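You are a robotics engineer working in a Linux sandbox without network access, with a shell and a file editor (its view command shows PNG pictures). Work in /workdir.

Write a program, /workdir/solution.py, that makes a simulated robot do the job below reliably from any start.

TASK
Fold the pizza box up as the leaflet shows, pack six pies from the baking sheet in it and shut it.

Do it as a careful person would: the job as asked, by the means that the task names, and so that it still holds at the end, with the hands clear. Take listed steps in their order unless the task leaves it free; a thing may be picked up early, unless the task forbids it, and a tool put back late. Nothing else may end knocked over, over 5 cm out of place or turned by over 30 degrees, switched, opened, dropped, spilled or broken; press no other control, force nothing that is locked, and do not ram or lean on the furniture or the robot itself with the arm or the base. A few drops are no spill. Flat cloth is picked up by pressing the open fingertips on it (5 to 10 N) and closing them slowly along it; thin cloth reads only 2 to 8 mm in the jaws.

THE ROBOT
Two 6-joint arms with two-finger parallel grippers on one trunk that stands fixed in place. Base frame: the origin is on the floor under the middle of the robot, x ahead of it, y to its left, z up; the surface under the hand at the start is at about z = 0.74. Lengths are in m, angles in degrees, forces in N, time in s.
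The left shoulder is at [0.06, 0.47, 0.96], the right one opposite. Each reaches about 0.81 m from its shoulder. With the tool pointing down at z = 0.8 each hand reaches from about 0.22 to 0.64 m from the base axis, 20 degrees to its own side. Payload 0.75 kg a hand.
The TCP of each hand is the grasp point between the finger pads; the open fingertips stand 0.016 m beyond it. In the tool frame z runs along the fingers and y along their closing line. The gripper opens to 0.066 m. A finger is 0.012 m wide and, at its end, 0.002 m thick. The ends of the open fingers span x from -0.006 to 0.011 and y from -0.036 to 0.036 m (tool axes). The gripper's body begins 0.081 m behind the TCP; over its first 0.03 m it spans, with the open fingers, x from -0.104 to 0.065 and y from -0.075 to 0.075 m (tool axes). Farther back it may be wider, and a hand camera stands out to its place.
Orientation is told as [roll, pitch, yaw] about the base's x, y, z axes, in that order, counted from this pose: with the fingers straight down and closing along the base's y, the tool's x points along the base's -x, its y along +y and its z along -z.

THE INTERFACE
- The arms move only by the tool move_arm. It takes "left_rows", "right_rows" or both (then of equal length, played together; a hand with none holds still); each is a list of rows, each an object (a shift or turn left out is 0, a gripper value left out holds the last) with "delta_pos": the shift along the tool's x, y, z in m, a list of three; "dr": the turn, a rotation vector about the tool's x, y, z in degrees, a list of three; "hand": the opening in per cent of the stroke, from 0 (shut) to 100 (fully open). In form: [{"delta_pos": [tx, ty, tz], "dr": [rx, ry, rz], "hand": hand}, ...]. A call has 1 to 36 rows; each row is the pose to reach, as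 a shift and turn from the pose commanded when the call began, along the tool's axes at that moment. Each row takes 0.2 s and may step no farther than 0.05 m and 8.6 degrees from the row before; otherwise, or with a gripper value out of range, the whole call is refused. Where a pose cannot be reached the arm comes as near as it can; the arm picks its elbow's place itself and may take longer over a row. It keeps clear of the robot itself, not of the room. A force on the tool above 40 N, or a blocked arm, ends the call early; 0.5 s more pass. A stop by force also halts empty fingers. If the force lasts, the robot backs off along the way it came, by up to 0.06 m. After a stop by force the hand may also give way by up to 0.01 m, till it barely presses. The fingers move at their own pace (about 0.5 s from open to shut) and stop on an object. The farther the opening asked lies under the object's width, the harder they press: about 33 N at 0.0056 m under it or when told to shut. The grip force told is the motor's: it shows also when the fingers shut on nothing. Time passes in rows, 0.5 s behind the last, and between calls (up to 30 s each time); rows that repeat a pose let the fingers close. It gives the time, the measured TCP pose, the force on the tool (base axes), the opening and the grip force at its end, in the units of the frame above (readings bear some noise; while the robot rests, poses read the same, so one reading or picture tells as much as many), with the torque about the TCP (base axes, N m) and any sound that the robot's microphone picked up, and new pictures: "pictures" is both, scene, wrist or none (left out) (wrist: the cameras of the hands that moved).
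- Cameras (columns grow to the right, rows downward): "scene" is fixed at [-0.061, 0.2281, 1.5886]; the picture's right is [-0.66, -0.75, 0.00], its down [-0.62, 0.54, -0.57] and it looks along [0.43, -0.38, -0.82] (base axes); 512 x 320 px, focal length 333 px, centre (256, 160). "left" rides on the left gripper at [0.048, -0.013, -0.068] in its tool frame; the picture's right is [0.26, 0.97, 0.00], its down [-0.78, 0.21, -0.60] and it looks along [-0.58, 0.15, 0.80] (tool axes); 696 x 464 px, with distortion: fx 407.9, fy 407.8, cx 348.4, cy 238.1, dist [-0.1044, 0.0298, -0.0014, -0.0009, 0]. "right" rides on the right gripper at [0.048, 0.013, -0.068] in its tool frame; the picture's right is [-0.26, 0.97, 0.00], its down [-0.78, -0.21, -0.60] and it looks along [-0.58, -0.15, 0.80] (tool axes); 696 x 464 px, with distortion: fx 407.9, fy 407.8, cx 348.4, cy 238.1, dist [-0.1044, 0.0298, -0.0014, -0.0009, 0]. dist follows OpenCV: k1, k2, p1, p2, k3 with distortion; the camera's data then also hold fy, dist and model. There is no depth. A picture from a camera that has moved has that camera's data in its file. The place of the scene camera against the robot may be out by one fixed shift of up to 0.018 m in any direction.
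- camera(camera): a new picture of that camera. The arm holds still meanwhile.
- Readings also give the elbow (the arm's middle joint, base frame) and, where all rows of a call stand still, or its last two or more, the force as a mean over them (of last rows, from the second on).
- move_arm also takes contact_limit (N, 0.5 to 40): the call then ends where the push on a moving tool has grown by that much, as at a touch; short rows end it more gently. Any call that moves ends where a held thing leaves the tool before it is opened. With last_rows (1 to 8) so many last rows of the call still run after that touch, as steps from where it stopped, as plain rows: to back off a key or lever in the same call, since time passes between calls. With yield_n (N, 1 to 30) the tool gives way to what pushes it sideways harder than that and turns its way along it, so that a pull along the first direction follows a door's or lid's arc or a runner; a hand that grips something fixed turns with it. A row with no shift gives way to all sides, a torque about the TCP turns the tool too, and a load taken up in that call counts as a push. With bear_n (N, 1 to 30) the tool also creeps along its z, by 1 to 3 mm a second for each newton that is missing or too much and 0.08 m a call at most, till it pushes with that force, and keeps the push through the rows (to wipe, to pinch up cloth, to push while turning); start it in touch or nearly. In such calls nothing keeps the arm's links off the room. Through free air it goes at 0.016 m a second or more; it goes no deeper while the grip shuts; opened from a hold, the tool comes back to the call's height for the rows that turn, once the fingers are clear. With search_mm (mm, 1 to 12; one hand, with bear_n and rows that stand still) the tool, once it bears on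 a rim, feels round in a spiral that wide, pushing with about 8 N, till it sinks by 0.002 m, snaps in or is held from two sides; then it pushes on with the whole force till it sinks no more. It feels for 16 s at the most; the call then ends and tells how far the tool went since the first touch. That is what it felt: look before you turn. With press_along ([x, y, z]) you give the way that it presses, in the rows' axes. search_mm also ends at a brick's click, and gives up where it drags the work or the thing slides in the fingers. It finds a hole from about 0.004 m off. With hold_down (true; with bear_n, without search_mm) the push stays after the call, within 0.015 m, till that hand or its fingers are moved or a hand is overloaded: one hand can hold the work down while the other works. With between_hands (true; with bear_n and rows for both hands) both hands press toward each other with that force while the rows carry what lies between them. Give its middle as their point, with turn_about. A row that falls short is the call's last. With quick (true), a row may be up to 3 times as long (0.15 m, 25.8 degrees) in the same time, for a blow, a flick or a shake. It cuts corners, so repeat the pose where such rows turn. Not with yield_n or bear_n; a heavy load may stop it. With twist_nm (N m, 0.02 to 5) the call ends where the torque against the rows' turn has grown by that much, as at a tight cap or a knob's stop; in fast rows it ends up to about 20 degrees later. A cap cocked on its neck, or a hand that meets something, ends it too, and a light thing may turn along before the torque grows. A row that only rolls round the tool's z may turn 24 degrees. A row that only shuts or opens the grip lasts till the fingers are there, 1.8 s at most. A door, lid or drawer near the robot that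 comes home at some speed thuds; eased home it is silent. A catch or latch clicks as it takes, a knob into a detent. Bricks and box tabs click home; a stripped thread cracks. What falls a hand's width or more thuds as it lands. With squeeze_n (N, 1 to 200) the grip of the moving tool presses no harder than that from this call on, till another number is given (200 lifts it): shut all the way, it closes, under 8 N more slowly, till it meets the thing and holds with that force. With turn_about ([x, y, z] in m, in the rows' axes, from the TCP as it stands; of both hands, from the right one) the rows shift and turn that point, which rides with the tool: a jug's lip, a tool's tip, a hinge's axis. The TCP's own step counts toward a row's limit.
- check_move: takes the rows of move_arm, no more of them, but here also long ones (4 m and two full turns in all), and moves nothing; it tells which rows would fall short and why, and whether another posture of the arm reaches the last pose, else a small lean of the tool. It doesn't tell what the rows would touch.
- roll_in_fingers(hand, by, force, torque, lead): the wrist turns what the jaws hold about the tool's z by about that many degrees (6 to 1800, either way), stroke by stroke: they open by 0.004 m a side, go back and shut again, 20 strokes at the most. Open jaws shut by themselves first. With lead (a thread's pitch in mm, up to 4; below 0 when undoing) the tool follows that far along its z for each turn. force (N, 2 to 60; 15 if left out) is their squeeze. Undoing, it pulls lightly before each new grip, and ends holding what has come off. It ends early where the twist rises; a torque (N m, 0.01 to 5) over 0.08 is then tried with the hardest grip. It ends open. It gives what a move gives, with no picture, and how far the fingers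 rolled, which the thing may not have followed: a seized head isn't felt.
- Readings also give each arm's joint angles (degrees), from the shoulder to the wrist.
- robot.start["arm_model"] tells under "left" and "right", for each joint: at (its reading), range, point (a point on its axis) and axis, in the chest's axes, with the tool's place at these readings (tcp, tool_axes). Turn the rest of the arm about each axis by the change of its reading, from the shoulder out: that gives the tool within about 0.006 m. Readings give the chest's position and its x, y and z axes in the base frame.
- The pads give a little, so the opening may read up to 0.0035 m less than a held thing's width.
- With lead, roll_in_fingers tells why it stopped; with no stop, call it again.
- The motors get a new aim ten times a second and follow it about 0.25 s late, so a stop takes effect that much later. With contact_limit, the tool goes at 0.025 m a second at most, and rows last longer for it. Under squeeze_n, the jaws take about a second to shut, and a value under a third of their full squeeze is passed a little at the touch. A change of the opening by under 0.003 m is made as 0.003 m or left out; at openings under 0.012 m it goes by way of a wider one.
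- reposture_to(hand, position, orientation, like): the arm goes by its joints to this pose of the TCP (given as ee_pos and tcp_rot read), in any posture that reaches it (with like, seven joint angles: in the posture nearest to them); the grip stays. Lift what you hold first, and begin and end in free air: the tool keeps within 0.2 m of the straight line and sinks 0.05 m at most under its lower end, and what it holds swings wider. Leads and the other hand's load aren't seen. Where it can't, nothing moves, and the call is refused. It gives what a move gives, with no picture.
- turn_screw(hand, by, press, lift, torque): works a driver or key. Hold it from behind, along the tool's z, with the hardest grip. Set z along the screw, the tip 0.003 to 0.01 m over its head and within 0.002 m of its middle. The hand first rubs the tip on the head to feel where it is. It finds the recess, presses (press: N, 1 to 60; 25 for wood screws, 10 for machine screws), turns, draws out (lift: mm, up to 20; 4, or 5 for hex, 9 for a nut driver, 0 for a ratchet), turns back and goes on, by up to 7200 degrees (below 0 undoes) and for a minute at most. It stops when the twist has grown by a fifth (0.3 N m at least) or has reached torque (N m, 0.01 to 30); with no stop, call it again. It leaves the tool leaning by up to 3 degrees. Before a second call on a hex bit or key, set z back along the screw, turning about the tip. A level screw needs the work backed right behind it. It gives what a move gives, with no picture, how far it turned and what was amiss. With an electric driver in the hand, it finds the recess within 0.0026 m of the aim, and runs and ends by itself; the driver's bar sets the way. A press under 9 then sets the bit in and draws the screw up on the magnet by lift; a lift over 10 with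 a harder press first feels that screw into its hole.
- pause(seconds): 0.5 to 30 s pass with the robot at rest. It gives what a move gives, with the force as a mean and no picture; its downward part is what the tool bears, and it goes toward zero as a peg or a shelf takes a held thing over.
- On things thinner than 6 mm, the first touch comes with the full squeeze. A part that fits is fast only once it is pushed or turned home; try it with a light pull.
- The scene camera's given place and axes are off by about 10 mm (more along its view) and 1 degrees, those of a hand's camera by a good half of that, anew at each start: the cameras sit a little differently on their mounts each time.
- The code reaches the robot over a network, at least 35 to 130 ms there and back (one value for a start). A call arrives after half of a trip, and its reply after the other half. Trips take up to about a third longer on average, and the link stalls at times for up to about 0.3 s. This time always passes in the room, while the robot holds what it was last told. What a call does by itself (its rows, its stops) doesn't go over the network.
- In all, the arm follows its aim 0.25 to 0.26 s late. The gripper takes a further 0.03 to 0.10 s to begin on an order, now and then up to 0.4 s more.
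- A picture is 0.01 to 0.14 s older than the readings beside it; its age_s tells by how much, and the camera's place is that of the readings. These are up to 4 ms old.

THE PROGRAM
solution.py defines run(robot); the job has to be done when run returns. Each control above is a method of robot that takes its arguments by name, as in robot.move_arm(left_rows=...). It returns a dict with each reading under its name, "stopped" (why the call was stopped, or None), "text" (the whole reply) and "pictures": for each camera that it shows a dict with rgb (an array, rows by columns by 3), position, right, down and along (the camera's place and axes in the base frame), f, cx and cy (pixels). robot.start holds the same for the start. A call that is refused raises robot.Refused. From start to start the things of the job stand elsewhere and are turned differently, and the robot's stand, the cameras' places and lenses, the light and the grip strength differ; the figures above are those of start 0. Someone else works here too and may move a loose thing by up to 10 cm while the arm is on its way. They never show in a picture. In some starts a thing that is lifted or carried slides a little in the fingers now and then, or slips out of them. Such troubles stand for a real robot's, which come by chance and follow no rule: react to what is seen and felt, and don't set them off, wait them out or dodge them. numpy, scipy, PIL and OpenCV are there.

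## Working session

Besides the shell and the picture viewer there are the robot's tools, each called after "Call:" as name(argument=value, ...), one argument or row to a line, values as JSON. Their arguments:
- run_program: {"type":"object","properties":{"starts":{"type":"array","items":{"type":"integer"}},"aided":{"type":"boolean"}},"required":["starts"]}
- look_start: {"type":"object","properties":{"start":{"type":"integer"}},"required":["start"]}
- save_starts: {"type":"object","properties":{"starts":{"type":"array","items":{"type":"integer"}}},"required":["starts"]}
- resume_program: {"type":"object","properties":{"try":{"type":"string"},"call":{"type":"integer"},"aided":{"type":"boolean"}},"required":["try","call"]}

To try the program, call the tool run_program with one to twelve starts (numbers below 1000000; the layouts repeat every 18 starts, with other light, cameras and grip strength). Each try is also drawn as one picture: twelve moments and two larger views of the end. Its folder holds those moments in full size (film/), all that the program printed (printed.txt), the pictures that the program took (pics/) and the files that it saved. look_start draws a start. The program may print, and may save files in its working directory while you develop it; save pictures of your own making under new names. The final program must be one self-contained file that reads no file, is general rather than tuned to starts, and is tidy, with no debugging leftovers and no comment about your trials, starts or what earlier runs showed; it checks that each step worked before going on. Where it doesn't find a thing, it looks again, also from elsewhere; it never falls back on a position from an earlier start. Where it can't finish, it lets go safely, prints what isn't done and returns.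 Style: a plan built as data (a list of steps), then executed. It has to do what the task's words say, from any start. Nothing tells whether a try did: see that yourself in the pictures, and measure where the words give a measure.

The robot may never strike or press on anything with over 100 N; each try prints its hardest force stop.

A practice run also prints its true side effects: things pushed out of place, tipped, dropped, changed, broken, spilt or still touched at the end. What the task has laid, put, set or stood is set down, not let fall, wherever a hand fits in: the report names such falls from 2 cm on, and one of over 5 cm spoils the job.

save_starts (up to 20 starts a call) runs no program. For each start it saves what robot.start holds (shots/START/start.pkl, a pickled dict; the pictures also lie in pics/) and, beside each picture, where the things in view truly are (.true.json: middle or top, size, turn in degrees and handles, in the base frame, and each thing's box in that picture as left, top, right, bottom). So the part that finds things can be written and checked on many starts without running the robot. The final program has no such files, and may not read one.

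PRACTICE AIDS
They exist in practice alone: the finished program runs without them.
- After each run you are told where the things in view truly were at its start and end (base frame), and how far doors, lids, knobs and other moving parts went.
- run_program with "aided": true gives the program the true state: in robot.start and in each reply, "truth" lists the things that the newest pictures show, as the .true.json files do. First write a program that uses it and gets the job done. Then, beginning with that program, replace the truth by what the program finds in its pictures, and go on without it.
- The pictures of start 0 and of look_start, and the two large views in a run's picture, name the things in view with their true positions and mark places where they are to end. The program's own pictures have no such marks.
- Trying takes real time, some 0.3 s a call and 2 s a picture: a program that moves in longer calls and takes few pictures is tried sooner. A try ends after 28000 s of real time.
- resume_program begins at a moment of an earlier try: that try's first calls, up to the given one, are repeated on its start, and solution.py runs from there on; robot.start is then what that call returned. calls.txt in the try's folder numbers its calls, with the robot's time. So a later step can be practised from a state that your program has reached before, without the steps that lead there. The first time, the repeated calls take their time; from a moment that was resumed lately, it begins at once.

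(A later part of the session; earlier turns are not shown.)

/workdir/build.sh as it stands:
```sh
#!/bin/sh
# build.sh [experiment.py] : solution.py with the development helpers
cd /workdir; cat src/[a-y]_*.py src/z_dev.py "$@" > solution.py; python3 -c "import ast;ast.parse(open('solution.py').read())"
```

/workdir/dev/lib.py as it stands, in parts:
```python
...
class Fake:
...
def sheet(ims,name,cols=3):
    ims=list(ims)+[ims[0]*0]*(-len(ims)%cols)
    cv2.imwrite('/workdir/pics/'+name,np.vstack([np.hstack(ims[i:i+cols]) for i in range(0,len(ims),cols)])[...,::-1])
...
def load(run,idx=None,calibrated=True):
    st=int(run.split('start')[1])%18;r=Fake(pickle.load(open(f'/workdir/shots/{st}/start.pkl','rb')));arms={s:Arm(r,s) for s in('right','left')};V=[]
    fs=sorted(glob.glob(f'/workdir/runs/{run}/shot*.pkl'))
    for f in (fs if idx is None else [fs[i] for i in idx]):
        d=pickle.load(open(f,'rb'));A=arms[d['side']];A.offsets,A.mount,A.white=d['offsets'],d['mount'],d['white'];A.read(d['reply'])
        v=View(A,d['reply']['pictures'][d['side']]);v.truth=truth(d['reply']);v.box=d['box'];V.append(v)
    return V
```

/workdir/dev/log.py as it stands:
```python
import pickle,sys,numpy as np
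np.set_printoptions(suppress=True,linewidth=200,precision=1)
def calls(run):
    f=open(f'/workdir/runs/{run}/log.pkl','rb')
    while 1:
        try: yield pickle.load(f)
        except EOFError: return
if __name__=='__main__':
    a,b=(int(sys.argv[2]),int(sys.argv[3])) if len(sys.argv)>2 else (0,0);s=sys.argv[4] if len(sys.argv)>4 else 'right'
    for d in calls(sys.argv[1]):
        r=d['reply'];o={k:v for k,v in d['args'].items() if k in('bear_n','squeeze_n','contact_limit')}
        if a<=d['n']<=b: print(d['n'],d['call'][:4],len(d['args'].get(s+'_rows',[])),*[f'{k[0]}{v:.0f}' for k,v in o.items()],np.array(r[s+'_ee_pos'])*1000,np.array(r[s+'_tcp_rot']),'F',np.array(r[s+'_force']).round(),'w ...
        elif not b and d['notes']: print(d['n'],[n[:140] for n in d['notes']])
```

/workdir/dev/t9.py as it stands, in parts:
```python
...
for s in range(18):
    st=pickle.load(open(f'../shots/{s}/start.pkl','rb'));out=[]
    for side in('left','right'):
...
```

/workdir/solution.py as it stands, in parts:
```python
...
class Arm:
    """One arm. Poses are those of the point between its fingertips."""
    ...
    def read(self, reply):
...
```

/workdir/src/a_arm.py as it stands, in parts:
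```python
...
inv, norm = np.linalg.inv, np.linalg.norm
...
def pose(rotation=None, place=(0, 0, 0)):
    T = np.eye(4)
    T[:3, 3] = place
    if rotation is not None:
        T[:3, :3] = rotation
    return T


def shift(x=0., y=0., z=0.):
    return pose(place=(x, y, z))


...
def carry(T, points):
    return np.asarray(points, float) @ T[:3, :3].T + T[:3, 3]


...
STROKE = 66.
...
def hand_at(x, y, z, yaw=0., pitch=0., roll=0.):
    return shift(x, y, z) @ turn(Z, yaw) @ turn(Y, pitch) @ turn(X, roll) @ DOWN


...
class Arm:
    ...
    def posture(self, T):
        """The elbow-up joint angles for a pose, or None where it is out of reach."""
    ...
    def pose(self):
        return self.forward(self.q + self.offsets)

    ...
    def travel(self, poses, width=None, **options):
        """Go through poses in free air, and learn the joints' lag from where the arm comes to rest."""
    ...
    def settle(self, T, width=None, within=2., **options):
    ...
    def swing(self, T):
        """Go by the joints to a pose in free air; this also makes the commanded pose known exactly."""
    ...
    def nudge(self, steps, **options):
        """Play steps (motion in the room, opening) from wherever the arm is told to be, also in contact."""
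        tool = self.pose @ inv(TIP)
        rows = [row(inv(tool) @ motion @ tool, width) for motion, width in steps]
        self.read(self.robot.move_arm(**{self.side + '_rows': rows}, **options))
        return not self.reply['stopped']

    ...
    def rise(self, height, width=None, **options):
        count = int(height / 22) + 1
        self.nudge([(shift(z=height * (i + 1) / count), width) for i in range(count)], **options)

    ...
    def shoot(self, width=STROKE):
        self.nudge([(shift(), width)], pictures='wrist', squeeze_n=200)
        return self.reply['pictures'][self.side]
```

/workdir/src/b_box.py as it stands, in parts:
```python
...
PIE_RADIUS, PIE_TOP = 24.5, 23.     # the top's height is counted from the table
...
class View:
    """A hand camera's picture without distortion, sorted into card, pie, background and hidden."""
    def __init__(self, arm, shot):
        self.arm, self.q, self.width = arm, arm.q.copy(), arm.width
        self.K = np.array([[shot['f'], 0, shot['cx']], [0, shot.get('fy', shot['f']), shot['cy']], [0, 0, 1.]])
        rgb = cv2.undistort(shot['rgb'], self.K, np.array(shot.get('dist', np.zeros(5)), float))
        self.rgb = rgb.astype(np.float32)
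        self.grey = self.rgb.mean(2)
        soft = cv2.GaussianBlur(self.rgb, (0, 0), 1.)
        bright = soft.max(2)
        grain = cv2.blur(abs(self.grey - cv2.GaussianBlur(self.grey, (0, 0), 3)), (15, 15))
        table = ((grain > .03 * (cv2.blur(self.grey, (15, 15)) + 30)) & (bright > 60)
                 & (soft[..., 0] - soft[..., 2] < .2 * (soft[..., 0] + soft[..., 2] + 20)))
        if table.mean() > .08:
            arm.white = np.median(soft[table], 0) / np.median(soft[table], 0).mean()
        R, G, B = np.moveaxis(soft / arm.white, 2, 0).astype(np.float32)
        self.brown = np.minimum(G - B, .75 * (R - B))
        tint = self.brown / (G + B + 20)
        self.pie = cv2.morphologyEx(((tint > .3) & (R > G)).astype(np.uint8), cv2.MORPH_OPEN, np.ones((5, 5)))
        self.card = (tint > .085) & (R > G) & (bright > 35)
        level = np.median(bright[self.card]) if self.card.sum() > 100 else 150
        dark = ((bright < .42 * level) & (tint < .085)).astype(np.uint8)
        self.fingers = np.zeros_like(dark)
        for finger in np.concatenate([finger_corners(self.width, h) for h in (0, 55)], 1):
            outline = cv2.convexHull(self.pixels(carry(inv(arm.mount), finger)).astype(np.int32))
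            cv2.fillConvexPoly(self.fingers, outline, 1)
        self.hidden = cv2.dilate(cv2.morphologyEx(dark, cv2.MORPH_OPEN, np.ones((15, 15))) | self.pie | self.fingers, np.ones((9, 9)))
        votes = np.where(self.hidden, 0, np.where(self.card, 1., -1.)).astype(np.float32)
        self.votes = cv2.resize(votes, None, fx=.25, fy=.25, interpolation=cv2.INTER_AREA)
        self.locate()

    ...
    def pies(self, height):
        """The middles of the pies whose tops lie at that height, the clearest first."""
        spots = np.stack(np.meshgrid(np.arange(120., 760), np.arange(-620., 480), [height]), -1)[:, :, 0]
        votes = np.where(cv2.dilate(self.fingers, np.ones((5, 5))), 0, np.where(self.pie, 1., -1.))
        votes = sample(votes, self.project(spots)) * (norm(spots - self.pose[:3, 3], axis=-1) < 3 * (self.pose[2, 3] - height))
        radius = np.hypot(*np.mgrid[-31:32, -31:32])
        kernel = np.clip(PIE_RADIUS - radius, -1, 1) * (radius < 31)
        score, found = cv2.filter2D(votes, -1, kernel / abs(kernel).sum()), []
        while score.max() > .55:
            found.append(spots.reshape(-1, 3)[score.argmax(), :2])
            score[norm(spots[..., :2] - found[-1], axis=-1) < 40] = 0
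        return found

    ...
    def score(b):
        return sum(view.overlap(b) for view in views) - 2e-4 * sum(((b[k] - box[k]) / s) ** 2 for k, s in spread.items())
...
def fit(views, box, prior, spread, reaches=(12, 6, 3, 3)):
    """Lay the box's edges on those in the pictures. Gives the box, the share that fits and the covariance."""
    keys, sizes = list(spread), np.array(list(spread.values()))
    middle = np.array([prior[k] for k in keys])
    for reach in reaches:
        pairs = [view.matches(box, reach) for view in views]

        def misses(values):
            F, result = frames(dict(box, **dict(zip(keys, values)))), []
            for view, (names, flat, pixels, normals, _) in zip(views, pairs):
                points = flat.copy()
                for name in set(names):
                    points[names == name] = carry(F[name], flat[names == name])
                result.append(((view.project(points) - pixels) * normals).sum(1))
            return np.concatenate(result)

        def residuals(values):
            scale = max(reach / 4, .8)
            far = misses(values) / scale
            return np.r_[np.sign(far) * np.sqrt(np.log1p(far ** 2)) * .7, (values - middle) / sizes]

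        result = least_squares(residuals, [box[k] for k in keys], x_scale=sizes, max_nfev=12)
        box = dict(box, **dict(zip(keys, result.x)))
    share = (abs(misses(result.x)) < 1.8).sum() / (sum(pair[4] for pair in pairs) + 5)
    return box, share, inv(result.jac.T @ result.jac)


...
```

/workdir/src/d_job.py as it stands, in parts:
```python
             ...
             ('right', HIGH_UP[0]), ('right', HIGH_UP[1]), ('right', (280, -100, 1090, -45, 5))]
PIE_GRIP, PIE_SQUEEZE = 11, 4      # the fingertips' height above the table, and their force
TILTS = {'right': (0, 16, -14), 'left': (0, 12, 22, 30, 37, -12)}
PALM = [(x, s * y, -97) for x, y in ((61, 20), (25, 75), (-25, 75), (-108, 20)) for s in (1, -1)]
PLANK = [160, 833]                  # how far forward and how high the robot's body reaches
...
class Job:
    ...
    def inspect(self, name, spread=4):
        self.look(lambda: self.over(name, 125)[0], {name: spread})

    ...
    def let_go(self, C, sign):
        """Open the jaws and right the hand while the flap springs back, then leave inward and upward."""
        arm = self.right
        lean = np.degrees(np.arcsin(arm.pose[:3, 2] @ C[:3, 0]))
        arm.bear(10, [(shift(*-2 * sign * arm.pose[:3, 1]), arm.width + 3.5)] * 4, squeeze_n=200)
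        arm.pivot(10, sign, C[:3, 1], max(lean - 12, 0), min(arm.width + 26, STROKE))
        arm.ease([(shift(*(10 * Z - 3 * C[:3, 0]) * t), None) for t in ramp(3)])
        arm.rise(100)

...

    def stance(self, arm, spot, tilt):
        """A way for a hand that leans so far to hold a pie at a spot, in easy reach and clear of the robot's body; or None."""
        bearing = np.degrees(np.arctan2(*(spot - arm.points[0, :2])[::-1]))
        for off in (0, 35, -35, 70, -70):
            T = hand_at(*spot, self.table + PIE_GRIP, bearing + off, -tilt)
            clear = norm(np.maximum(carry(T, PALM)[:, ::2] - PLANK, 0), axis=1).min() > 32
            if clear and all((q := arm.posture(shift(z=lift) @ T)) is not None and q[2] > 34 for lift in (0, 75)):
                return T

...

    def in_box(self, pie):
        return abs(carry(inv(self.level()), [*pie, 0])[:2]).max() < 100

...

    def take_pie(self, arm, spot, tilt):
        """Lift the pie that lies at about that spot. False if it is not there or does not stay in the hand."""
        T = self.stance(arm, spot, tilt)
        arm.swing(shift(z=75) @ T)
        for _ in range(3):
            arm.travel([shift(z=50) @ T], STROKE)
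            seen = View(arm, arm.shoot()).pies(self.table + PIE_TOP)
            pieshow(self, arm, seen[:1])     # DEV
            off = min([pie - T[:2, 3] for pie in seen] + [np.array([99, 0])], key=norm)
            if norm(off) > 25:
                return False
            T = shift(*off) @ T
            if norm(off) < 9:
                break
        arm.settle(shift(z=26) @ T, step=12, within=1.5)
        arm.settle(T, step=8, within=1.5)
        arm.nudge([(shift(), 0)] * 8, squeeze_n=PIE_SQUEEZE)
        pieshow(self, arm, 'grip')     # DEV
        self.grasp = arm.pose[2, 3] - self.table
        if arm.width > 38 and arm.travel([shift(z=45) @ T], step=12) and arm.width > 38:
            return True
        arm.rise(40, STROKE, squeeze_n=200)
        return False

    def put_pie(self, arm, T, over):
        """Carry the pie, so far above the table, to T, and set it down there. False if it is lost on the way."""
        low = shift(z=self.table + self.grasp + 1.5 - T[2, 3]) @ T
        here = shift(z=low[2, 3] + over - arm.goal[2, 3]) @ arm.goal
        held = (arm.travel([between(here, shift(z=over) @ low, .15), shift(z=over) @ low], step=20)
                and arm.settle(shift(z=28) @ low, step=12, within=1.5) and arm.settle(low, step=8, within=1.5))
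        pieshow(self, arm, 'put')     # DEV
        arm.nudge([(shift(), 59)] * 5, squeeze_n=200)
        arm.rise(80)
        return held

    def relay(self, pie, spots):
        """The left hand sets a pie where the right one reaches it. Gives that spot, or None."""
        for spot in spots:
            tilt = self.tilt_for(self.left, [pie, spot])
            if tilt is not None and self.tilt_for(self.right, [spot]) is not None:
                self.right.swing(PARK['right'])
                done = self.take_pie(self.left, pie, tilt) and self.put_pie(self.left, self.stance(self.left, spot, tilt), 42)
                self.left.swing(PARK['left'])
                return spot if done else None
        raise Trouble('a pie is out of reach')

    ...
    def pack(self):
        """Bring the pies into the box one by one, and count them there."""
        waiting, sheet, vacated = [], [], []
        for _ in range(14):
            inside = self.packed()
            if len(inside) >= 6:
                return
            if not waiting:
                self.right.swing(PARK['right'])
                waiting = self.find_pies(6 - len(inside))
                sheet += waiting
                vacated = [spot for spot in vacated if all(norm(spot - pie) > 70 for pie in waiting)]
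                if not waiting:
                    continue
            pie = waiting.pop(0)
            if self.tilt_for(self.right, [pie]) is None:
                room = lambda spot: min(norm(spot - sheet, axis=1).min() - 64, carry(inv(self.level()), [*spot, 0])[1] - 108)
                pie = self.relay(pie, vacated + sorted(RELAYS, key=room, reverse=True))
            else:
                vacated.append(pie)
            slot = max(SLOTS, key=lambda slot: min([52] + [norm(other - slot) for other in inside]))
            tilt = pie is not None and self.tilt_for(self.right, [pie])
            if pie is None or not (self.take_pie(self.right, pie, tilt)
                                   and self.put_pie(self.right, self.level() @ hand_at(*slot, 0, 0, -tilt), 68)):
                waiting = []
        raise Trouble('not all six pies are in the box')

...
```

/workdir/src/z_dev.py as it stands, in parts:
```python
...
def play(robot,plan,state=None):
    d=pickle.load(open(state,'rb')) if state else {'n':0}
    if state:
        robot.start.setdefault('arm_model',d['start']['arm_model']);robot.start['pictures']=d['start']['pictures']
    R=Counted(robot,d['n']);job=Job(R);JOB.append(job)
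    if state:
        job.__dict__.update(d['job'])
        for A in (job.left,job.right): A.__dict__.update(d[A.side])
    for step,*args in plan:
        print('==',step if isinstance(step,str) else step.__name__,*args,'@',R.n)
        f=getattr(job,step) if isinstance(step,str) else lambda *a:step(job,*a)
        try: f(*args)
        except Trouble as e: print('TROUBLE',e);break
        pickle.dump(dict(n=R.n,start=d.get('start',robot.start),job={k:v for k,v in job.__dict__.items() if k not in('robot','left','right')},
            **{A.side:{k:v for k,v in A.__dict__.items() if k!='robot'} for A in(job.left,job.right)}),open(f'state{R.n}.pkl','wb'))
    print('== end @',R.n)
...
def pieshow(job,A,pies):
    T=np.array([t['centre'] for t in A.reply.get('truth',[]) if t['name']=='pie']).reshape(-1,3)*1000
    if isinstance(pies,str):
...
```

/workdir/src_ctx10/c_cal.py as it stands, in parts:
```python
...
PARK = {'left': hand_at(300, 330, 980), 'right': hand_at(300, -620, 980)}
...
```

Call:
resume_program(
  try="070_start0",
  call=712,
  aided=true,
)

```text
start 0: the program ran to its end; ended at 1980 s after 323 calls; force stops 4, the hardest at 65 N; side effects: none; picture: runs/073_start0/film.png
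truly, at the start (base frame, m): pizza box middle [0.368, -0.277, 0.741], turned 178.0 degrees; pie middle [0.316, 0.184, 0.755], turned -74.0 degrees; pizza box inside top [0.368, -0.279, 0.743], turned 178.0 degrees; pie middle [0.413, 0.118, 0.755], turned 138.0 degrees; pie middle [0.479, 0.215, 0.755], turned -148.0 degrees; pie middle [0.331, 0.102, 0.755], turned 175.0 degrees; pie middle [0.494, 0.134, 0.755], turned 101.0 degrees; pie middle [0.397, 0.2, 0.755], turned -111.0 degrees; baking sheet middle [0.405, 0.159, 0.744], turned 101.0 degrees; pizza box front wall middle [0.373, -0.145, 0.741], turned to -0.0 degrees (shut 90.0, open 0.0); pizza box wall top middle [0.374, -0.116, 0.741], turned to -0.0 degrees (shut 90.0, open 0.0); pizza box right front ear middle [0.246, -0.14, 0.741], turned to -0.0 degrees (shut 90.0, open 0.0); pizza box inner wall middle [0.375, -0.088, 0.741], turned to 0.0 degrees (shut 90.0, open 0.0); pizza box right side middle [0.241, -0.273, 0.741], turned to 0.0 degrees (shut 90.0, open 0.0); pizza box left front ear middle [0.5, -0.149, 0.741], turned to -0.0 degrees (shut 90.0, open 0.0); pizza box left side middle [0.495, -0.281, 0.741], turned to 0.0 degrees (shut 90.0, open 0.0)
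truly, at the end (base frame, m): pie middle [0.4, -0.215, 0.754], turned 144.0 degrees; baking sheet middle [0.405, 0.159, 0.744], turned 101.0 degrees; pizza box back wall middle [0.4, -0.338, 0.767], turned to 90.1 degrees (shut 90.0, open 0.0); pizza box right lid wing middle [0.3, -0.237, 0.768], turned to 87.9 degrees (shut 90.0, open 0.0); pizza box lid middle [0.398, -0.237, 0.789], turned to 92.0 degrees (shut 90.0, open 0.0); pizza box right side middle [0.296, -0.235, 0.767], turned to 89.4 degrees (shut 90.0, open 0.0)
truly, parts that move: pizza box front wall turns from 90 (shut) to 0 (open) degrees: -0 at the start, -1.4 to 94.8 on the way, 89.5 at the end; pizza box wall top turns from 90 (shut) to 0 (open) degrees: -0 at the start, -0 to 123.9 on the way, 81.6 at the end; pizza box right front ear turns from 90 (shut) to 0 (open) degrees: -0 at the start, -33.4 to 129.4 on the way, 89.6 at the end; pizza box inner wall turns from 90 (shut) to 0 (open) degrees: 0 at the start, -1.4 to 110 on the way, 97.5 at the end; pizza box right side turns from 90 (shut) to 0 (open) degrees: 0 at the start, 0 to 149.4 on the way, 89.4 at the end; pizza box left front ear turns from 90 (shut) to 0 (open) degrees: -0 at the start, -68.5 to 117.5 on the way, 89.6 at the end; pizza box left side turns from 90 (shut) to 0 (open) degrees: 0 at the start, 0 to 157.6 on the way, 91.5 at the end; pizza box back wall turns from 90 (shut) to 0 (open) degrees: -0 at the start, -0.2 to 90.5 on the way, 90.1 at the end
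750.] w39.6 g4.2 [ 3.9 -4.1  5.4] 
    put left [439. -29. 749.] w39.6 g4.0 [ 2.5 -5.2  4.3] 
    pies [-1.  1.]
    grip right [440. -33. 753.] w41.0 g4.1 [ 1.9 -1.3 -2.4] 
    put right [ 340. -194.  756.] w41.4 g4.3 [ 1.9 -3.2 -1.7] 
 look19 sh0.83 ov0.96 at 398,-234,2 err[ 0.9 -0.3  1.4  0.8] back=23/None lid=21/None
    pies [-1.  3.] [0. 4.] [0. 4.] [1. 3.] [1. 2.]
    pies [-2.  3.]
    grip left [478. 219. 751.] w43.2 g2.8 [ 1.4 -2.9  4.4] 
    put left [440. -30. 752.] w42.5 g3.3 [ 0.5 -2.1  4.4] 
    pies [-2.  1.]
    grip right [439. -33. 749.] w41.8 g2.3 [ 2.2 -0.5  1.8] 
    put right [ 397. -215.  751.] w42.1 g3.5 [ 2.1 -2.3  3.3] 
 look22 sh0.83 ov0.96 at 398,-234,2 err[1.  0.2 1.4 0.7] back=22/None lid=25/None
    pies [-1.  3.] [0. 3.] [0. 4.] [0. 4.] [2. 3.] [1. 4.]
== hold_box @ 980
   hold 46 [-101.9   54.3   38.9] 1.8 [  5.2 -11.7  11.7]
== swing_lid @ 991
   [ 15.  15. -70. 165.   0.] tip [-101. -311.   80.] F [ 1. -1.  3.] w66 x=396 y=-232 yaw=1 tilt=0 lid=19 flap=101 near wing=62 
   [ 25.  22. -70. 165.   0.] tip [-102. -275.  141.] F [ 3. -3. -4.] w66 x=396 y=-232 yaw=1 tilt=0 lid=21 flap=101 near wing=62 
   [ 40.  28. -75. 150.   0.] tip [-106. -209.  177.] F [ 4. -4. -2.] w66 x=396 y=-232 yaw=1 tilt=0 lid=27 flap=101 near wing=62 
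   [ 60.  42. -85. 120.   0.] tip [-116. -113.  171.] F [-0. -1. -3.] w66 x=396 y=-232 yaw=1 tilt=0 lid=38 flap=101 near wing=62 
   [ 68.  50. -87.  95.   0.] tip [-119.  -85.  136.] F [-3. -3.  0.] w66 x=396 y=-232 yaw=1 tilt=0 lid=42 near wing=62 
   [ 68.  50. -87.  95.  42.] tip [-107.  -60.  143.] F [4. 2. 0.] w66 x=396 y=-232 yaw=1 tilt=0 lid=42 flap=101 near wing=62 
   [ 68.  50. -46.  95.  42.] tip [-72. -61. 132.] F [-7. -2.  1.] w66 x=397 y=-231 yaw=2 tilt=0 lid=46 flap=101 near wing=97 
   [ 76.  57. -46.  92.  42.] tip [-72. -36. 116.] F [-5. -3.  4.] w66 x=398 y=-230 yaw=2 tilt=0 lid=51 flap=101 near wing=99 
   [ 82.  64. -46.  88.  42.] tip [-72. -17. 101.] F [-7. -3.  5.] w66 x=398 y=-230 yaw=2 tilt=0 lid=57 flap=101 near wing=100 
   [ 82.  64. -78.  88.  42.] tip [-97. -18. 107.] F [ 4.  3. -2.] w66 x=398 y=-230 yaw=2 tilt=0 lid=51 near wing=87 
== free_box @ 1013
== lower_lid @ 1017
   down tip [-101.  -21.   56.] F [1. 2. 5.] w66 x=397 y=-232 yaw=2 tilt=0 back=90 lid=84 flap=100 near wing=88 
== press_lid @ 1023
 look23 sh0.30 ov0.99 at 399,-226,1 err lid=84/78.5
   press tip [-2. 69. 47.] F [-1.  0. 10.] w0 lid=92 flap=100 far wing=95 near wing=88 
== park @ 1033
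== end @ 1035
```

```bash
cd /workdir; head -50 runs/073_start0/printed.txt | cut -c1-140
```

```text
== free_box @ 712
== pack @ 716
 look0 sh0.84 ov0.97 at 398,-234,2 err[0.7 0.2 1.1 0.8] back=22/None lid=31/None
    pies
    pies [-1.  4.] [0. 3.] [0. 3.] [0. 3.] [0. 3.] [1. 4.]
    pies
 look3 sh0.81 ov0.96 at 398,-229,2 err[1.  4.7 1.4 0.7] back=21/None lid=24/None
    pies
    pies [-1.  3.] [0. 3.] [-1.  4.] [0. 3.] [0. 3.] [0. 3.]
    pies [-2.  3.]
    grip left [350. 128. 751.] w46.1 g1.5 [ 1.8 -2.8  4.3] 
    put left [437. -29. 746.] w45.4 g0.9 [ 1.2 -3.3  4.9] 
    pies [-2.  1.]
    grip right [435. -33. 743.] w40.3 g1.8 [ 2.2 -0.4  7.6] 
    put right [ 341. -270.  745.] w42.8 g1.5 [ 2.5 -2.1  9.3] 
 look7 sh0.86 ov0.97 at 398,-234,2 err[ 0.8 -0.2  1.1  0.7] back=22/23.3 lid=27/None
    pies [1. 3.]
    pies [-1.  3.]
    grip left [412. 121. 750.] w42.8 g2.4 [ 0.6 -2.9  5.2] 
    put left [440. -29. 748.] w42.8 g2.5 [ 0.1 -2.3  5.8] 
    pies [-2.  1.]
    grip right [439. -29. 755.] w39.6 g2.8 [ 2.3 -1.1 -2.4] 
    put right [ 456. -271.  757.] w40.0 g4.0 [ 1.8 -3.5 -2.2] 
 look10 sh0.84 ov0.97 at 398,-234,2 err[0.8 0.  1.4 0.7] back=22/23.3 lid=29/None
    pies [0. 4.] [1. 3.]
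    pies [-2.  2.]
    grip left [317. 183. 752.] w43.6 g2.6 [-0.7  0.6  3. ] 
    put left [440. -30. 752.] w43.6 g1.8 [-1.3 -0.8  2.7] 
    pies [-2.  2.]
    grip right [437. -28. 751.] w40.0 g6.0 [ 0.9 -2.  -0.3] 
    put right [ 399. -294.  754.] w40.7 g5.9 [ 0.1 -2.9 -0.1] 
 look13 sh0.84 ov0.97 at 398,-234,2 err[0.8 0.1 1.3 0.7] back=22/None lid=30/None
    pies [0. 4.] [0. 4.] [1. 4.]
    pies [-1.  3.]
    grip left [493. 138. 748.] w45.0 g2.2 [ 2.2 -3.   7.1] 
    put left [440. -30. 750.] w44.3 g2.0 [ 0.8 -3.   7.4] 
    pies [-2.  2.]
    grip right [439. -33. 748.] w42.1 g3.4 [ 2.  -0.5  2.6] 
    put right [ 454. -191.  751.] w42.1 g3.5 [ 2.  -3.2  3.4] 
 look16 sh0.83 ov0.97 at 398,-234,2 err[0.6 0.1 1.4 0.7] back=23/None lid=25/None
    pies [-1.  3.] [0. 4.] [0. 4.] [1. 3.]
    pies [-2.  3.]
    grip left [393. 204. 750.] w39.6 g4.2 [ 3.9 -4.1  5.4] 
    put left [439. -29. 749.] w39.6 g4.0 [ 2.5 -5.2  4.3] 
    pies [-1.  1.]
    grip right [440. -33. 753.] w41.0 g4.1 [ 1.9 -1.3 -2.4] 
    put right [ 340. -194.  756.] w41.4 g4.3 [ 1.9 -3.2 -1.7] 
 look19 sh0.83 ov0.96 at 398,-234,2 err[ 0.9 -0.3  1.4  0.8] back=23/None lid=21/None
    pies [-1.  3.] [0. 4.] [0. 4.] [1. 3.] [1. 2.]
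    pies [-2.  3.]
```

View /workdir/runs/073_start0/film.png

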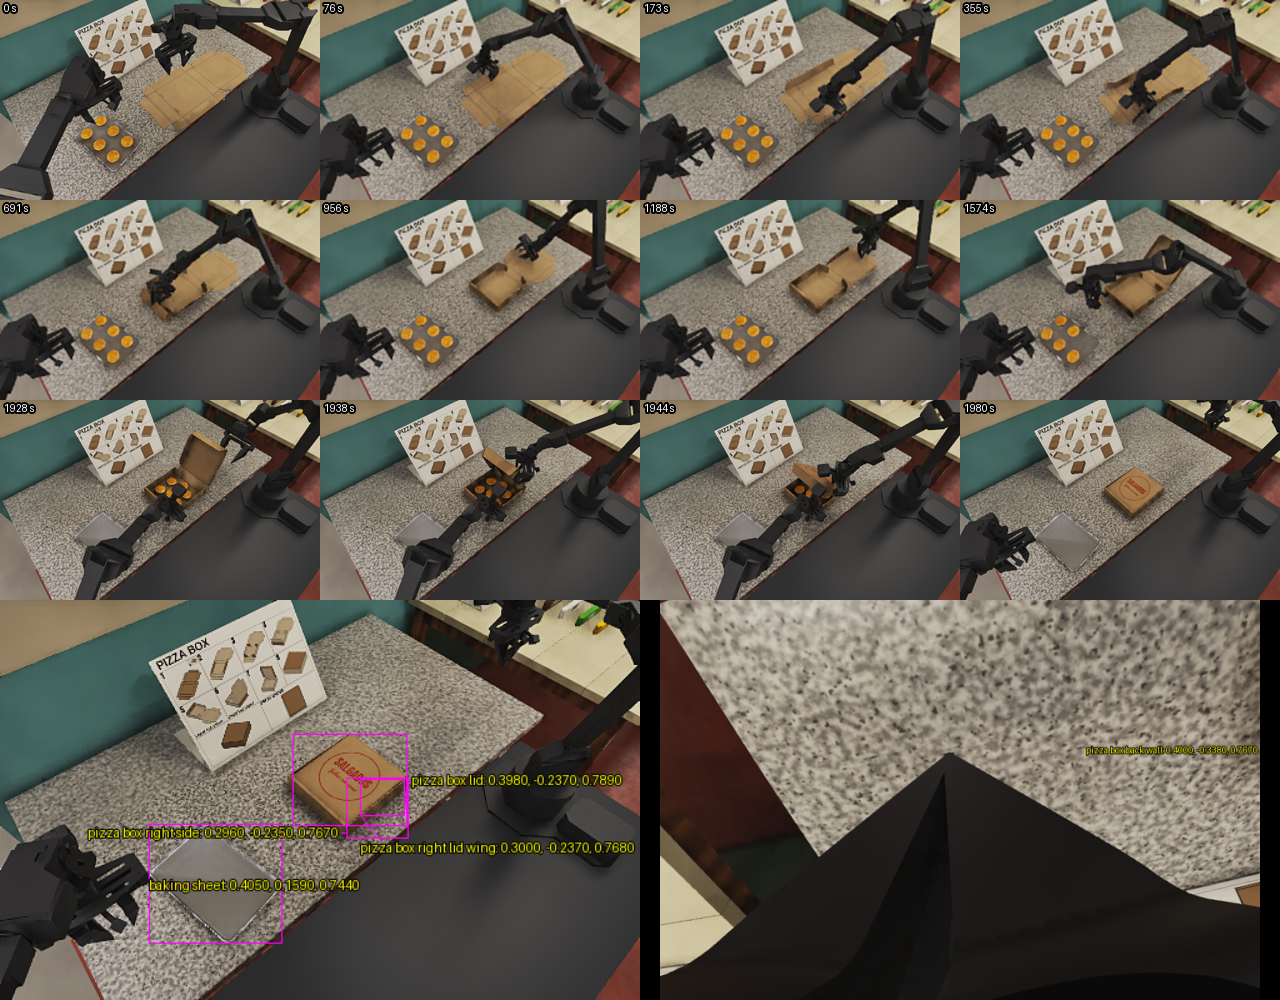

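```bash
cd /workdir/dev; python3 log.py 073_start0 718 726 | cut -c1-170;python3 log.py 073_start0 748 765 | cut -c1-170; python3 log.py 073_start0 | cut -c1-150| head -20; cat > t12.py <<'E'
from lib import *
V=load('073_start0',[1,2,4,5,6,22]);ims=[]
for v in V:
    im=v.rgb.astype(np.uint8).copy();cs,_=cv2.findContours(v.pie,cv2.RETR_LIST,cv2.CHAIN_APPROX_NONE);cv2.drawContours(im,cs,-1,(0,255,0),1)
    ims.append(cv2.resize(im,None,fx=.6,fy=.6,interpolation=cv2.INTER_AREA));print([np.round(t['centre'],3).tolist() for t in v.arm.reply.get('truth',[]) if t['name']=='pie'][:1],v.arm.white)
sheet(ims,'a.png',3)
E
python3 t12.py
```

```text
718 move 1 s200 [ 322.9 -221.7  965.2] [-2.4 10.9  4.3] F [ 5.  4. -0.] w65.9 g0 
719 repo 0 [ 299.7 -621.7  990.5] [0.  2.8 2.2] F [ 5. -2.  1.] w65.9 g0 
720 repo 0 [ 299.4 -621.8  990.4] [0.  2.8 2.3] F [ 4. -2.  1.] w65.9 g0 
721 move 0 s200 [ 299.3 -621.8  990.4] [0.  2.8 2.3] F [ 4. -2.  0.] w65.9 g0 
722 repo 0 [ 299.2 -621.8  990.4] [0.  2.8 2.3] F [ 4. -2.  1.] w65.9 g0 
723 repo 0 [327.9  98.8 831.5] [ -2.1 -13.7  67.8] F [ -5. -10.   1.] w65.9 g0 
724 move 1 [333.2  98.8 812.2] [ -2.3 -14.5  67.5] F [0. 1. 2.] w65.9 g0 
725 move 1 s200 [333.4  97.8 810.2] [ -2.4 -14.4  67.3] F [1. 1. 3.] w65.9 g0 
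726 repo 0 [ 325.2 -219.6  965.4] [-2.3 10.5  4.1] F [ 5.  5. -2.] w65.9 g0 
748 move 0 [ 298.8 -621.9  991. ] [-0.3  2.5  2.2] F [ 2. -1. -0.] w65.9 g0 
749 move 0 s200 [ 298.8 -622.   991.1] [-0.3  2.5  2.2] F [ 3. -1. -1.] w65.9 g0 
750 move 0 [ 298.8 -622.   991.1] [-0.3  2.5  2.2] F [ 0. -1. -1.] w65.9 g0 
751 repo 0 [ 298.8 -621.9  991.2] [-0.4  2.5  2.2] F [ 1. -1. -1.] w65.9 g0 
752 repo 0 [439.2 -32.3 833.1] [-1.6  1.8 51.4] F [-7. -9.  0.] w65.9 g0 
753 move 1 [442.7 -32.1 813.2] [-2.   1.2 51.5] F [3. 3. 1.] w65.9 g0 
754 move 1 s200 [442.3 -32.8 811.6] [-2.   1.3 51.5] F [4. 4. 2.] w65.9 g0 
755 move 2 [438.3 -32.5 790.4] [-2.   0.8 51.5] F [3. 3. 1.] w65.9 g0 
756 move 1 [439.9 -32.5 794.3] [-1.7  0.8 51.5] F [-8. -9.  1.] w65.9 g0 
757 move 1 [440.1 -32.7 794. ] [-1.6  0.8 51.5] F [-2. -3.  2.] w65.9 g0 
758 move 1 [440.2 -32.3 793.5] [-1.6  0.8 51.5] F [-2. -2.  3.] w65.9 g0 
759 move 4 [440.4 -32.1 766.1] [-1.6  0.6 51.5] F [-0.  1.  2.] w65.9 g0 
760 move 8 s4 [438.1 -33.5 759.3] [-1.6  0.8 51.5] F [4. 5. 1.] w40.3 g2 
761 move 5 [437.  -31.9 806.4] [-1.7  1.3 51.4] F [ 1.  2. -5.] w43.2 g2 
762 move 14 [ 348.1 -273.6  832.2] [-0.8 -1.   4.8] F [ 4.  3. -2.] w42.8 g2 
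763 move 4 [ 346.4 -271.6  790.7] [-1.  -0.4  4.7] F [ 1. -1.  2.] w42.8 g1 
764 move 1 [ 345.5 -272.4  788.2] [-1.2 -0.1  5.2] F [-2. -2.  2.] w42.8 g2 
765 move 4 [ 344.7 -272.3  760.6] [-1.3  0.3  5. ] F [-1. -1.  3.] w42.8 g2 
995 ['taken']
997 ['taken']
999 ['taken']
1001 ['taken']
1003 ['taken']
1005 ['taken']
1007 ['taken']
1009 ['taken']
1011 ['taken']
1013 ['taken']
1021 ['taken']
1031 ['taken']
[[0.413, 0.118, 0.755]] [1.1 1.  0.9]
[[0.346, -0.272, 0.754]] [1.1 1.  0.9]
[[0.413, 0.118, 0.755]] [1.1 1.  0.9]
[[0.413, 0.118, 0.755]] [1.1 1.  0.9]
[[0.346, -0.272, 0.754]] [1.1 1.  0.9]
[[0.346, -0.272, 0.754]] [1.1 1.  0.9]
```

View /workdir/pics/a.png

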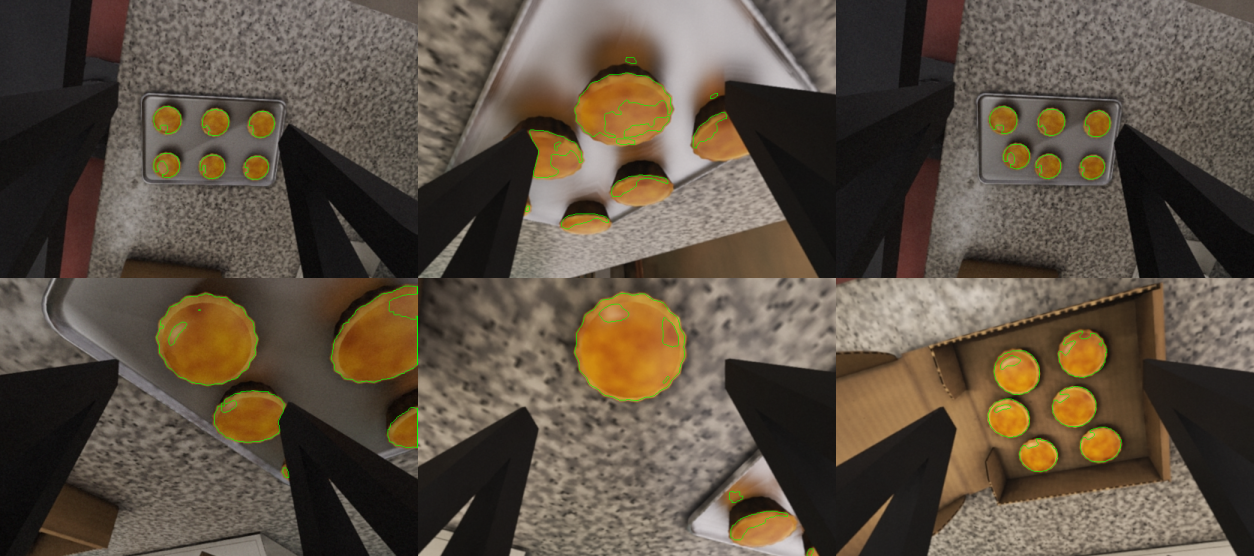

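```bash
cd /workdir; ls -l --time-style=full-iso runs/073_start0/{solution.py,shot000.pkl,shot023.pkl,film.png} | cut -c30-; python3 - <<'E'
p='src/b_box.py';s=open(p).read()
s=s.replace("""        tint = self.brown / (G + B + 20)
""","""        self.tint = tint = self.brown / (G + B + 20)
""")
s=s.replace("""        votes = np.where(cv2.dilate(self.fingers, np.ones((5, 5))), 0, np.where(self.pie, 1., -1.))
""","""        glossy = cv2.dilate(self.pie, np.ones((41, 41))) & (self.rgb[..., 0] > .85 * cv2.dilate(self.rgb[..., 0] * self.pie, np.ones((41, 41))))
        votes = np.clip((self.tint - np.where(glossy, .17, .27)) / .05, -1, 1) * (cv2.dilate(self.fingers, np.ones((5, 5))) == 0)
""")
open(p,'w').write(s)
E
cd dev; cat > t12.py <<'E'
from lib import *
import inspect
src=open('/workdir/src/b_box.py').read()
exec(src.replace("found.append(spots","print(round(score.max(),2),end=' ');found.append(spots").replace("score.max() > .55","score.max() > .3"))
for i,v in enumerate(load('073_start0')):
    print(i,end=': ');v.pies(v.box['z']+PIE_TOP);print(end=' | ' if i%3<2 else '\n')
for s in range(18):
    st=pickle.load(open(f'../shots/{s}/start.pkl','rb'))
    for side in('left','right'):
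        A=Arm(Fake(st),side);print(s,side[0],end=': ');View(A,st['pictures'][side]).pies(765)
    print()
E
python3 t12.py
```

```text
340 1970-01-01 00:00:00.000000000 +0000 runs/073_start0/film.png
059 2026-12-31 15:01:04.088370237 +0000 runs/073_start0/shot000.pkl
167 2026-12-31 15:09:29.473773122 +0000 runs/073_start0/shot023.pkl
222 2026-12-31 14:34:15.531075313 +0000 runs/073_start0/solution.py
0:  | 1:  | 2: 
3:  | 4:  | 5: 
6:  | 7:  | 8: 
9:  | 10:  | 11: 
12:  | 13:  | 14: 
15:  | 16:  | 17: 
18:  | 19:  | 20: 
21:  | 22:  | 23: 
0 l: 0.98 0.98 0.96 0.96 0.77 0.68 0 r: 0.45 
1 l: 0.97 1 r: 0.93 0.8 0.51 
2 l: 2 r: 
3 l: 0.98 0.97 0.96 0.81 3 r: 
4 l: 0.98 0.78 0.6 0.44 4 r: 0.57 0.49 
5 l: 0.97 0.94 0.93 0.4 5 r: 
6 l: 0.98 0.95 0.92 0.83 0.81 6 r: 
7 l: 7 r: 0.95 
8 l: 0.97 0.96 0.96 0.96 0.3 8 r: 
9 l: 0.94 0.93 0.36 9 r: 
10 l: 0.98 0.98 0.97 0.93 10 r: 
11 l: 0.97 0.96 0.91 0.85 0.84 11 r: 0.69 
12 l: 0.97 0.87 12 r: 
13 l: 0.92 0.69 13 r: 0.89 
14 l: 0.98 0.77 0.48 0.47 14 r: 
15 l: 0.99 0.97 0.93 0.82 15 r: 
16 l: 0.98 0.97 0.97 0.96 0.78 16 r: 0.77 
17 l: 0.97 0.97 0.96 0.86 0.67 17 r: 0.47 
```

```bash
cd /workdir; python3 - <<'E'
p='dev/t12.py';s=open(p).read()
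s=s.replace("v.pies(v.box","View.pies(v,v.box").split("for s in range(18)")[0];open(p,'w').write(s)
p='src/d_job.py';s=open(p).read()
a=s.index("    def stance(self");b=s.index("    def in_box(self")
s=s[:a]+'''    def stance(self, arm, spot, tilt, others=()):
        """A way for a hand that leans so far to hold a pie at a spot, clear of other pies and of the robot's body; or None."""
        bearing = np.degrees(np.arctan2(*(spot - arm.points[0, :2])[::-1]))
        for off in (0, 25, -25, 50, -50, 75, -75):
            T = hand_at(*spot, self.table + PIE_GRIP, bearing + off, -tilt)
            fingers = carry(T, [(0, 38, -12), (0, -38, -12)])[:, :2]
            clear = (norm(np.maximum(carry(T, PALM)[:, ::2] - PLANK, 0), axis=1).min() > 32
                     and all(norm(fingers - pie, axis=1).min() > 38 for pie in others if norm(pie - spot) > 30))
            if clear and all((q := arm.posture(shift(z=lift) @ T)) is not None and q[2] > 34 for lift in (0, 75)):
                return T

    def tilt_for(self, arm, spots, others=()):
        """The least lean with which a hand can carry a pie level between these spots, or None."""
        return next((tilt for tilt in TILTS[arm.side]
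                     if all(self.stance(arm, spot, tilt, others) is not None for spot in spots)), None)

'''+s[b:]
a=s.index("    def take_pie(self");b=s.index("    def put_pie(self")
s=s[:a]+'''    def take_pie(self, arm, spot, tilt, others):
        """Lift the pie that lies at about that spot. False if it is not there or does not stay in the hand."""
        T = self.stance(arm, spot, tilt, others)
        arm.swing(shift(z=75) @ T)
        for _ in range(3):
            arm.travel([shift(z=50) @ T], STROKE)
            seen = sorted(View(arm, arm.shoot()).pies(self.table + PIE_TOP), key=lambda pie: norm(pie - T[:2, 3]))
            pieshow(self, arm, seen[:1])     # DEV
            if not seen or norm(seen[0] - spot) > 16:
                return False
            off = seen[0] - T[:2, 3]
            T = shift(*off) @ T
            if norm(off) < 9:
                break
        arm.settle(shift(z=26) @ T, step=12)
        arm.settle(T, step=8)
        arm.nudge([(shift(), 0)] * 8, squeeze_n=PIE_SQUEEZE)
        pieshow(self, arm, 'grip')     # DEV
        self.grasp = arm.pose[2, 3] - self.table
        if arm.width > 30 and arm.travel([shift(z=45) @ T], step=12) and arm.width > 30:
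            return True
        arm.rise(40, STROKE, squeeze_n=200)
        return False

'''+s[b:]
s=s.replace("step=12, within=1.5) and arm.settle(low, step=8, within=1.5))","step=12) and arm.settle(low, step=8))")
s=s.replace("def relay(self, pie, spots):","def relay(self, pie, spots, others):")
s=s.replace("self.tilt_for(self.left, [pie, spot])","self.tilt_for(self.left, [pie, spot], others)")
s=s.replace("self.tilt_for(self.right, [spot]) is not None:\n                self.right.swing(PARK['right'])\n                done = self.take_pie(self.left, pie, tilt) and self.put_pie(self.left, self.stance(self.left, spot, tilt), 42)",
"self.tilt_for(self.right, [spot], others) is not None:\n                self.right.swing(PARK['right'])\n                done = (self.take_pie(self.left, pie, tilt, others)\n                        and self.put_pie(self.left, self.stance(self.left, spot, tilt, others), 42))")
s=s.replace("if self.tilt_for(self.right, [pie]) is None:","if self.tilt_for(self.right, [pie], waiting) is None:")
s=s.replace("key=room, reverse=True))","key=room, reverse=True), waiting)")
s=s.replace("tilt = pie is not None and self.tilt_for(self.right, [pie])","tilt = pie is not None and self.tilt_for(self.right, [pie], waiting)")
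s=s.replace("self.take_pie(self.right, pie, tilt)","self.take_pie(self.right, pie, tilt, waiting)")
s=s.replace("PIE_GRIP, PIE_SQUEEZE = 11, 4 ","PIE_GRIP, PIE_SQUEEZE = 10, 4 ")
s+='''

PLAN = [
    ('survey',),
    ('raise_flap', 'far side', 153),
    ('free_near_side',),
    ('raise_flap', 'near side', 153),
    ('move_box', 407, -271, 3),
    ('fold_ear', 'far back ear', 'in'),
    ('fold_ear', 'near back ear', 'in'),
    ('fold_ear', 'far front ear', 'in'),
    ('fold_ear', 'near front ear', 'in'),
    ('move_box', 407, -271, 3),
    ('raise_flap', 'top', 122),
    ('raise_flap', 'front', 90),
    ('square', 'far side'),
    ('square', 'near side'),
    ('roll_over',),
    ('lock_front',),
    ('move_box', 410, -270, 3),
    ('raise_flap', 'far wing', 168),
    ('raise_flap', 'near wing', 92),
    ('raise_flap', 'flap', 174),
    ('fold_ear', 'far back ear', 'square'),
    ('fold_ear', 'near back ear', 'square'),
    ('move_box', 400, -235, 0),
    ('hold_box',),
    ('lift_lid',),
    ('free_box',),
    ('pack',),
    ('hold_box',),
    ('swing_lid',),
    ('free_box',),
    ('lower_lid',),
    ('press_lid',),
    ('park',)]
'''
s=s.replace("""        arm = self.right
        self.box['flap'] = 92
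""","""        arm = self.right
        self.inspect('flap')
        self.box['flap'] = 92
""")
open(p,'w').write(s)
p='src/z_dev.py';s=open(p).read()
s=s.replace("JOB=[];","import builtins\ndef print(*a,**k):\n    with open('out.txt','a') as o: builtins.print(*a,file=o,**k)\nJOB=[];")
s=s.replace("        except Trouble as e: print('TROUBLE',e);break\n","        except Trouble as e: print('TROUBLE',e);builtins.print('TROUBLE',e,R.n);break\n")
s=s.replace("*args,'@',R.n)","*args,'@',R.n,time.strftime('%H:%M'))")
open(p,'w').write(s)
E
cat > exp/e1.py <<'E'
def run(robot):
    global VERBOSE,QUIET
    VERBOSE=70
    play(robot,PLAN[:5])
E
./build.sh exp/e1.py; cd dev; python3 t12.py
```

```text
0:  | 1: 0.97 0.97 0.97 0.97 0.97 0.93  | 2: 0.95 0.8 0.74 0.62 0.37 
3:  | 4: 0.98 0.97 0.97 0.97 0.96 0.96  | 5: 0.99 0.85 0.72 0.35 
6: 0.91 0.72  | 7: 0.9  | 8: 0.93 0.57 0.35 
9: 0.96 0.75  | 10: 0.91 0.89  | 11: 0.96 0.86 0.53 
12: 0.93 0.72  | 13: 0.91 0.89 0.89  | 14: 0.95 
15: 0.95  | 16: 0.91 0.9 0.9 0.89  | 17: 0.93 0.63 
18: 0.91  | 19: 0.92 0.91 0.9 0.89 0.89  | 20: 0.9 
21: 0.94  | 22: 0.92 0.91 0.91 0.91 0.9 0.9  | 23: 
```

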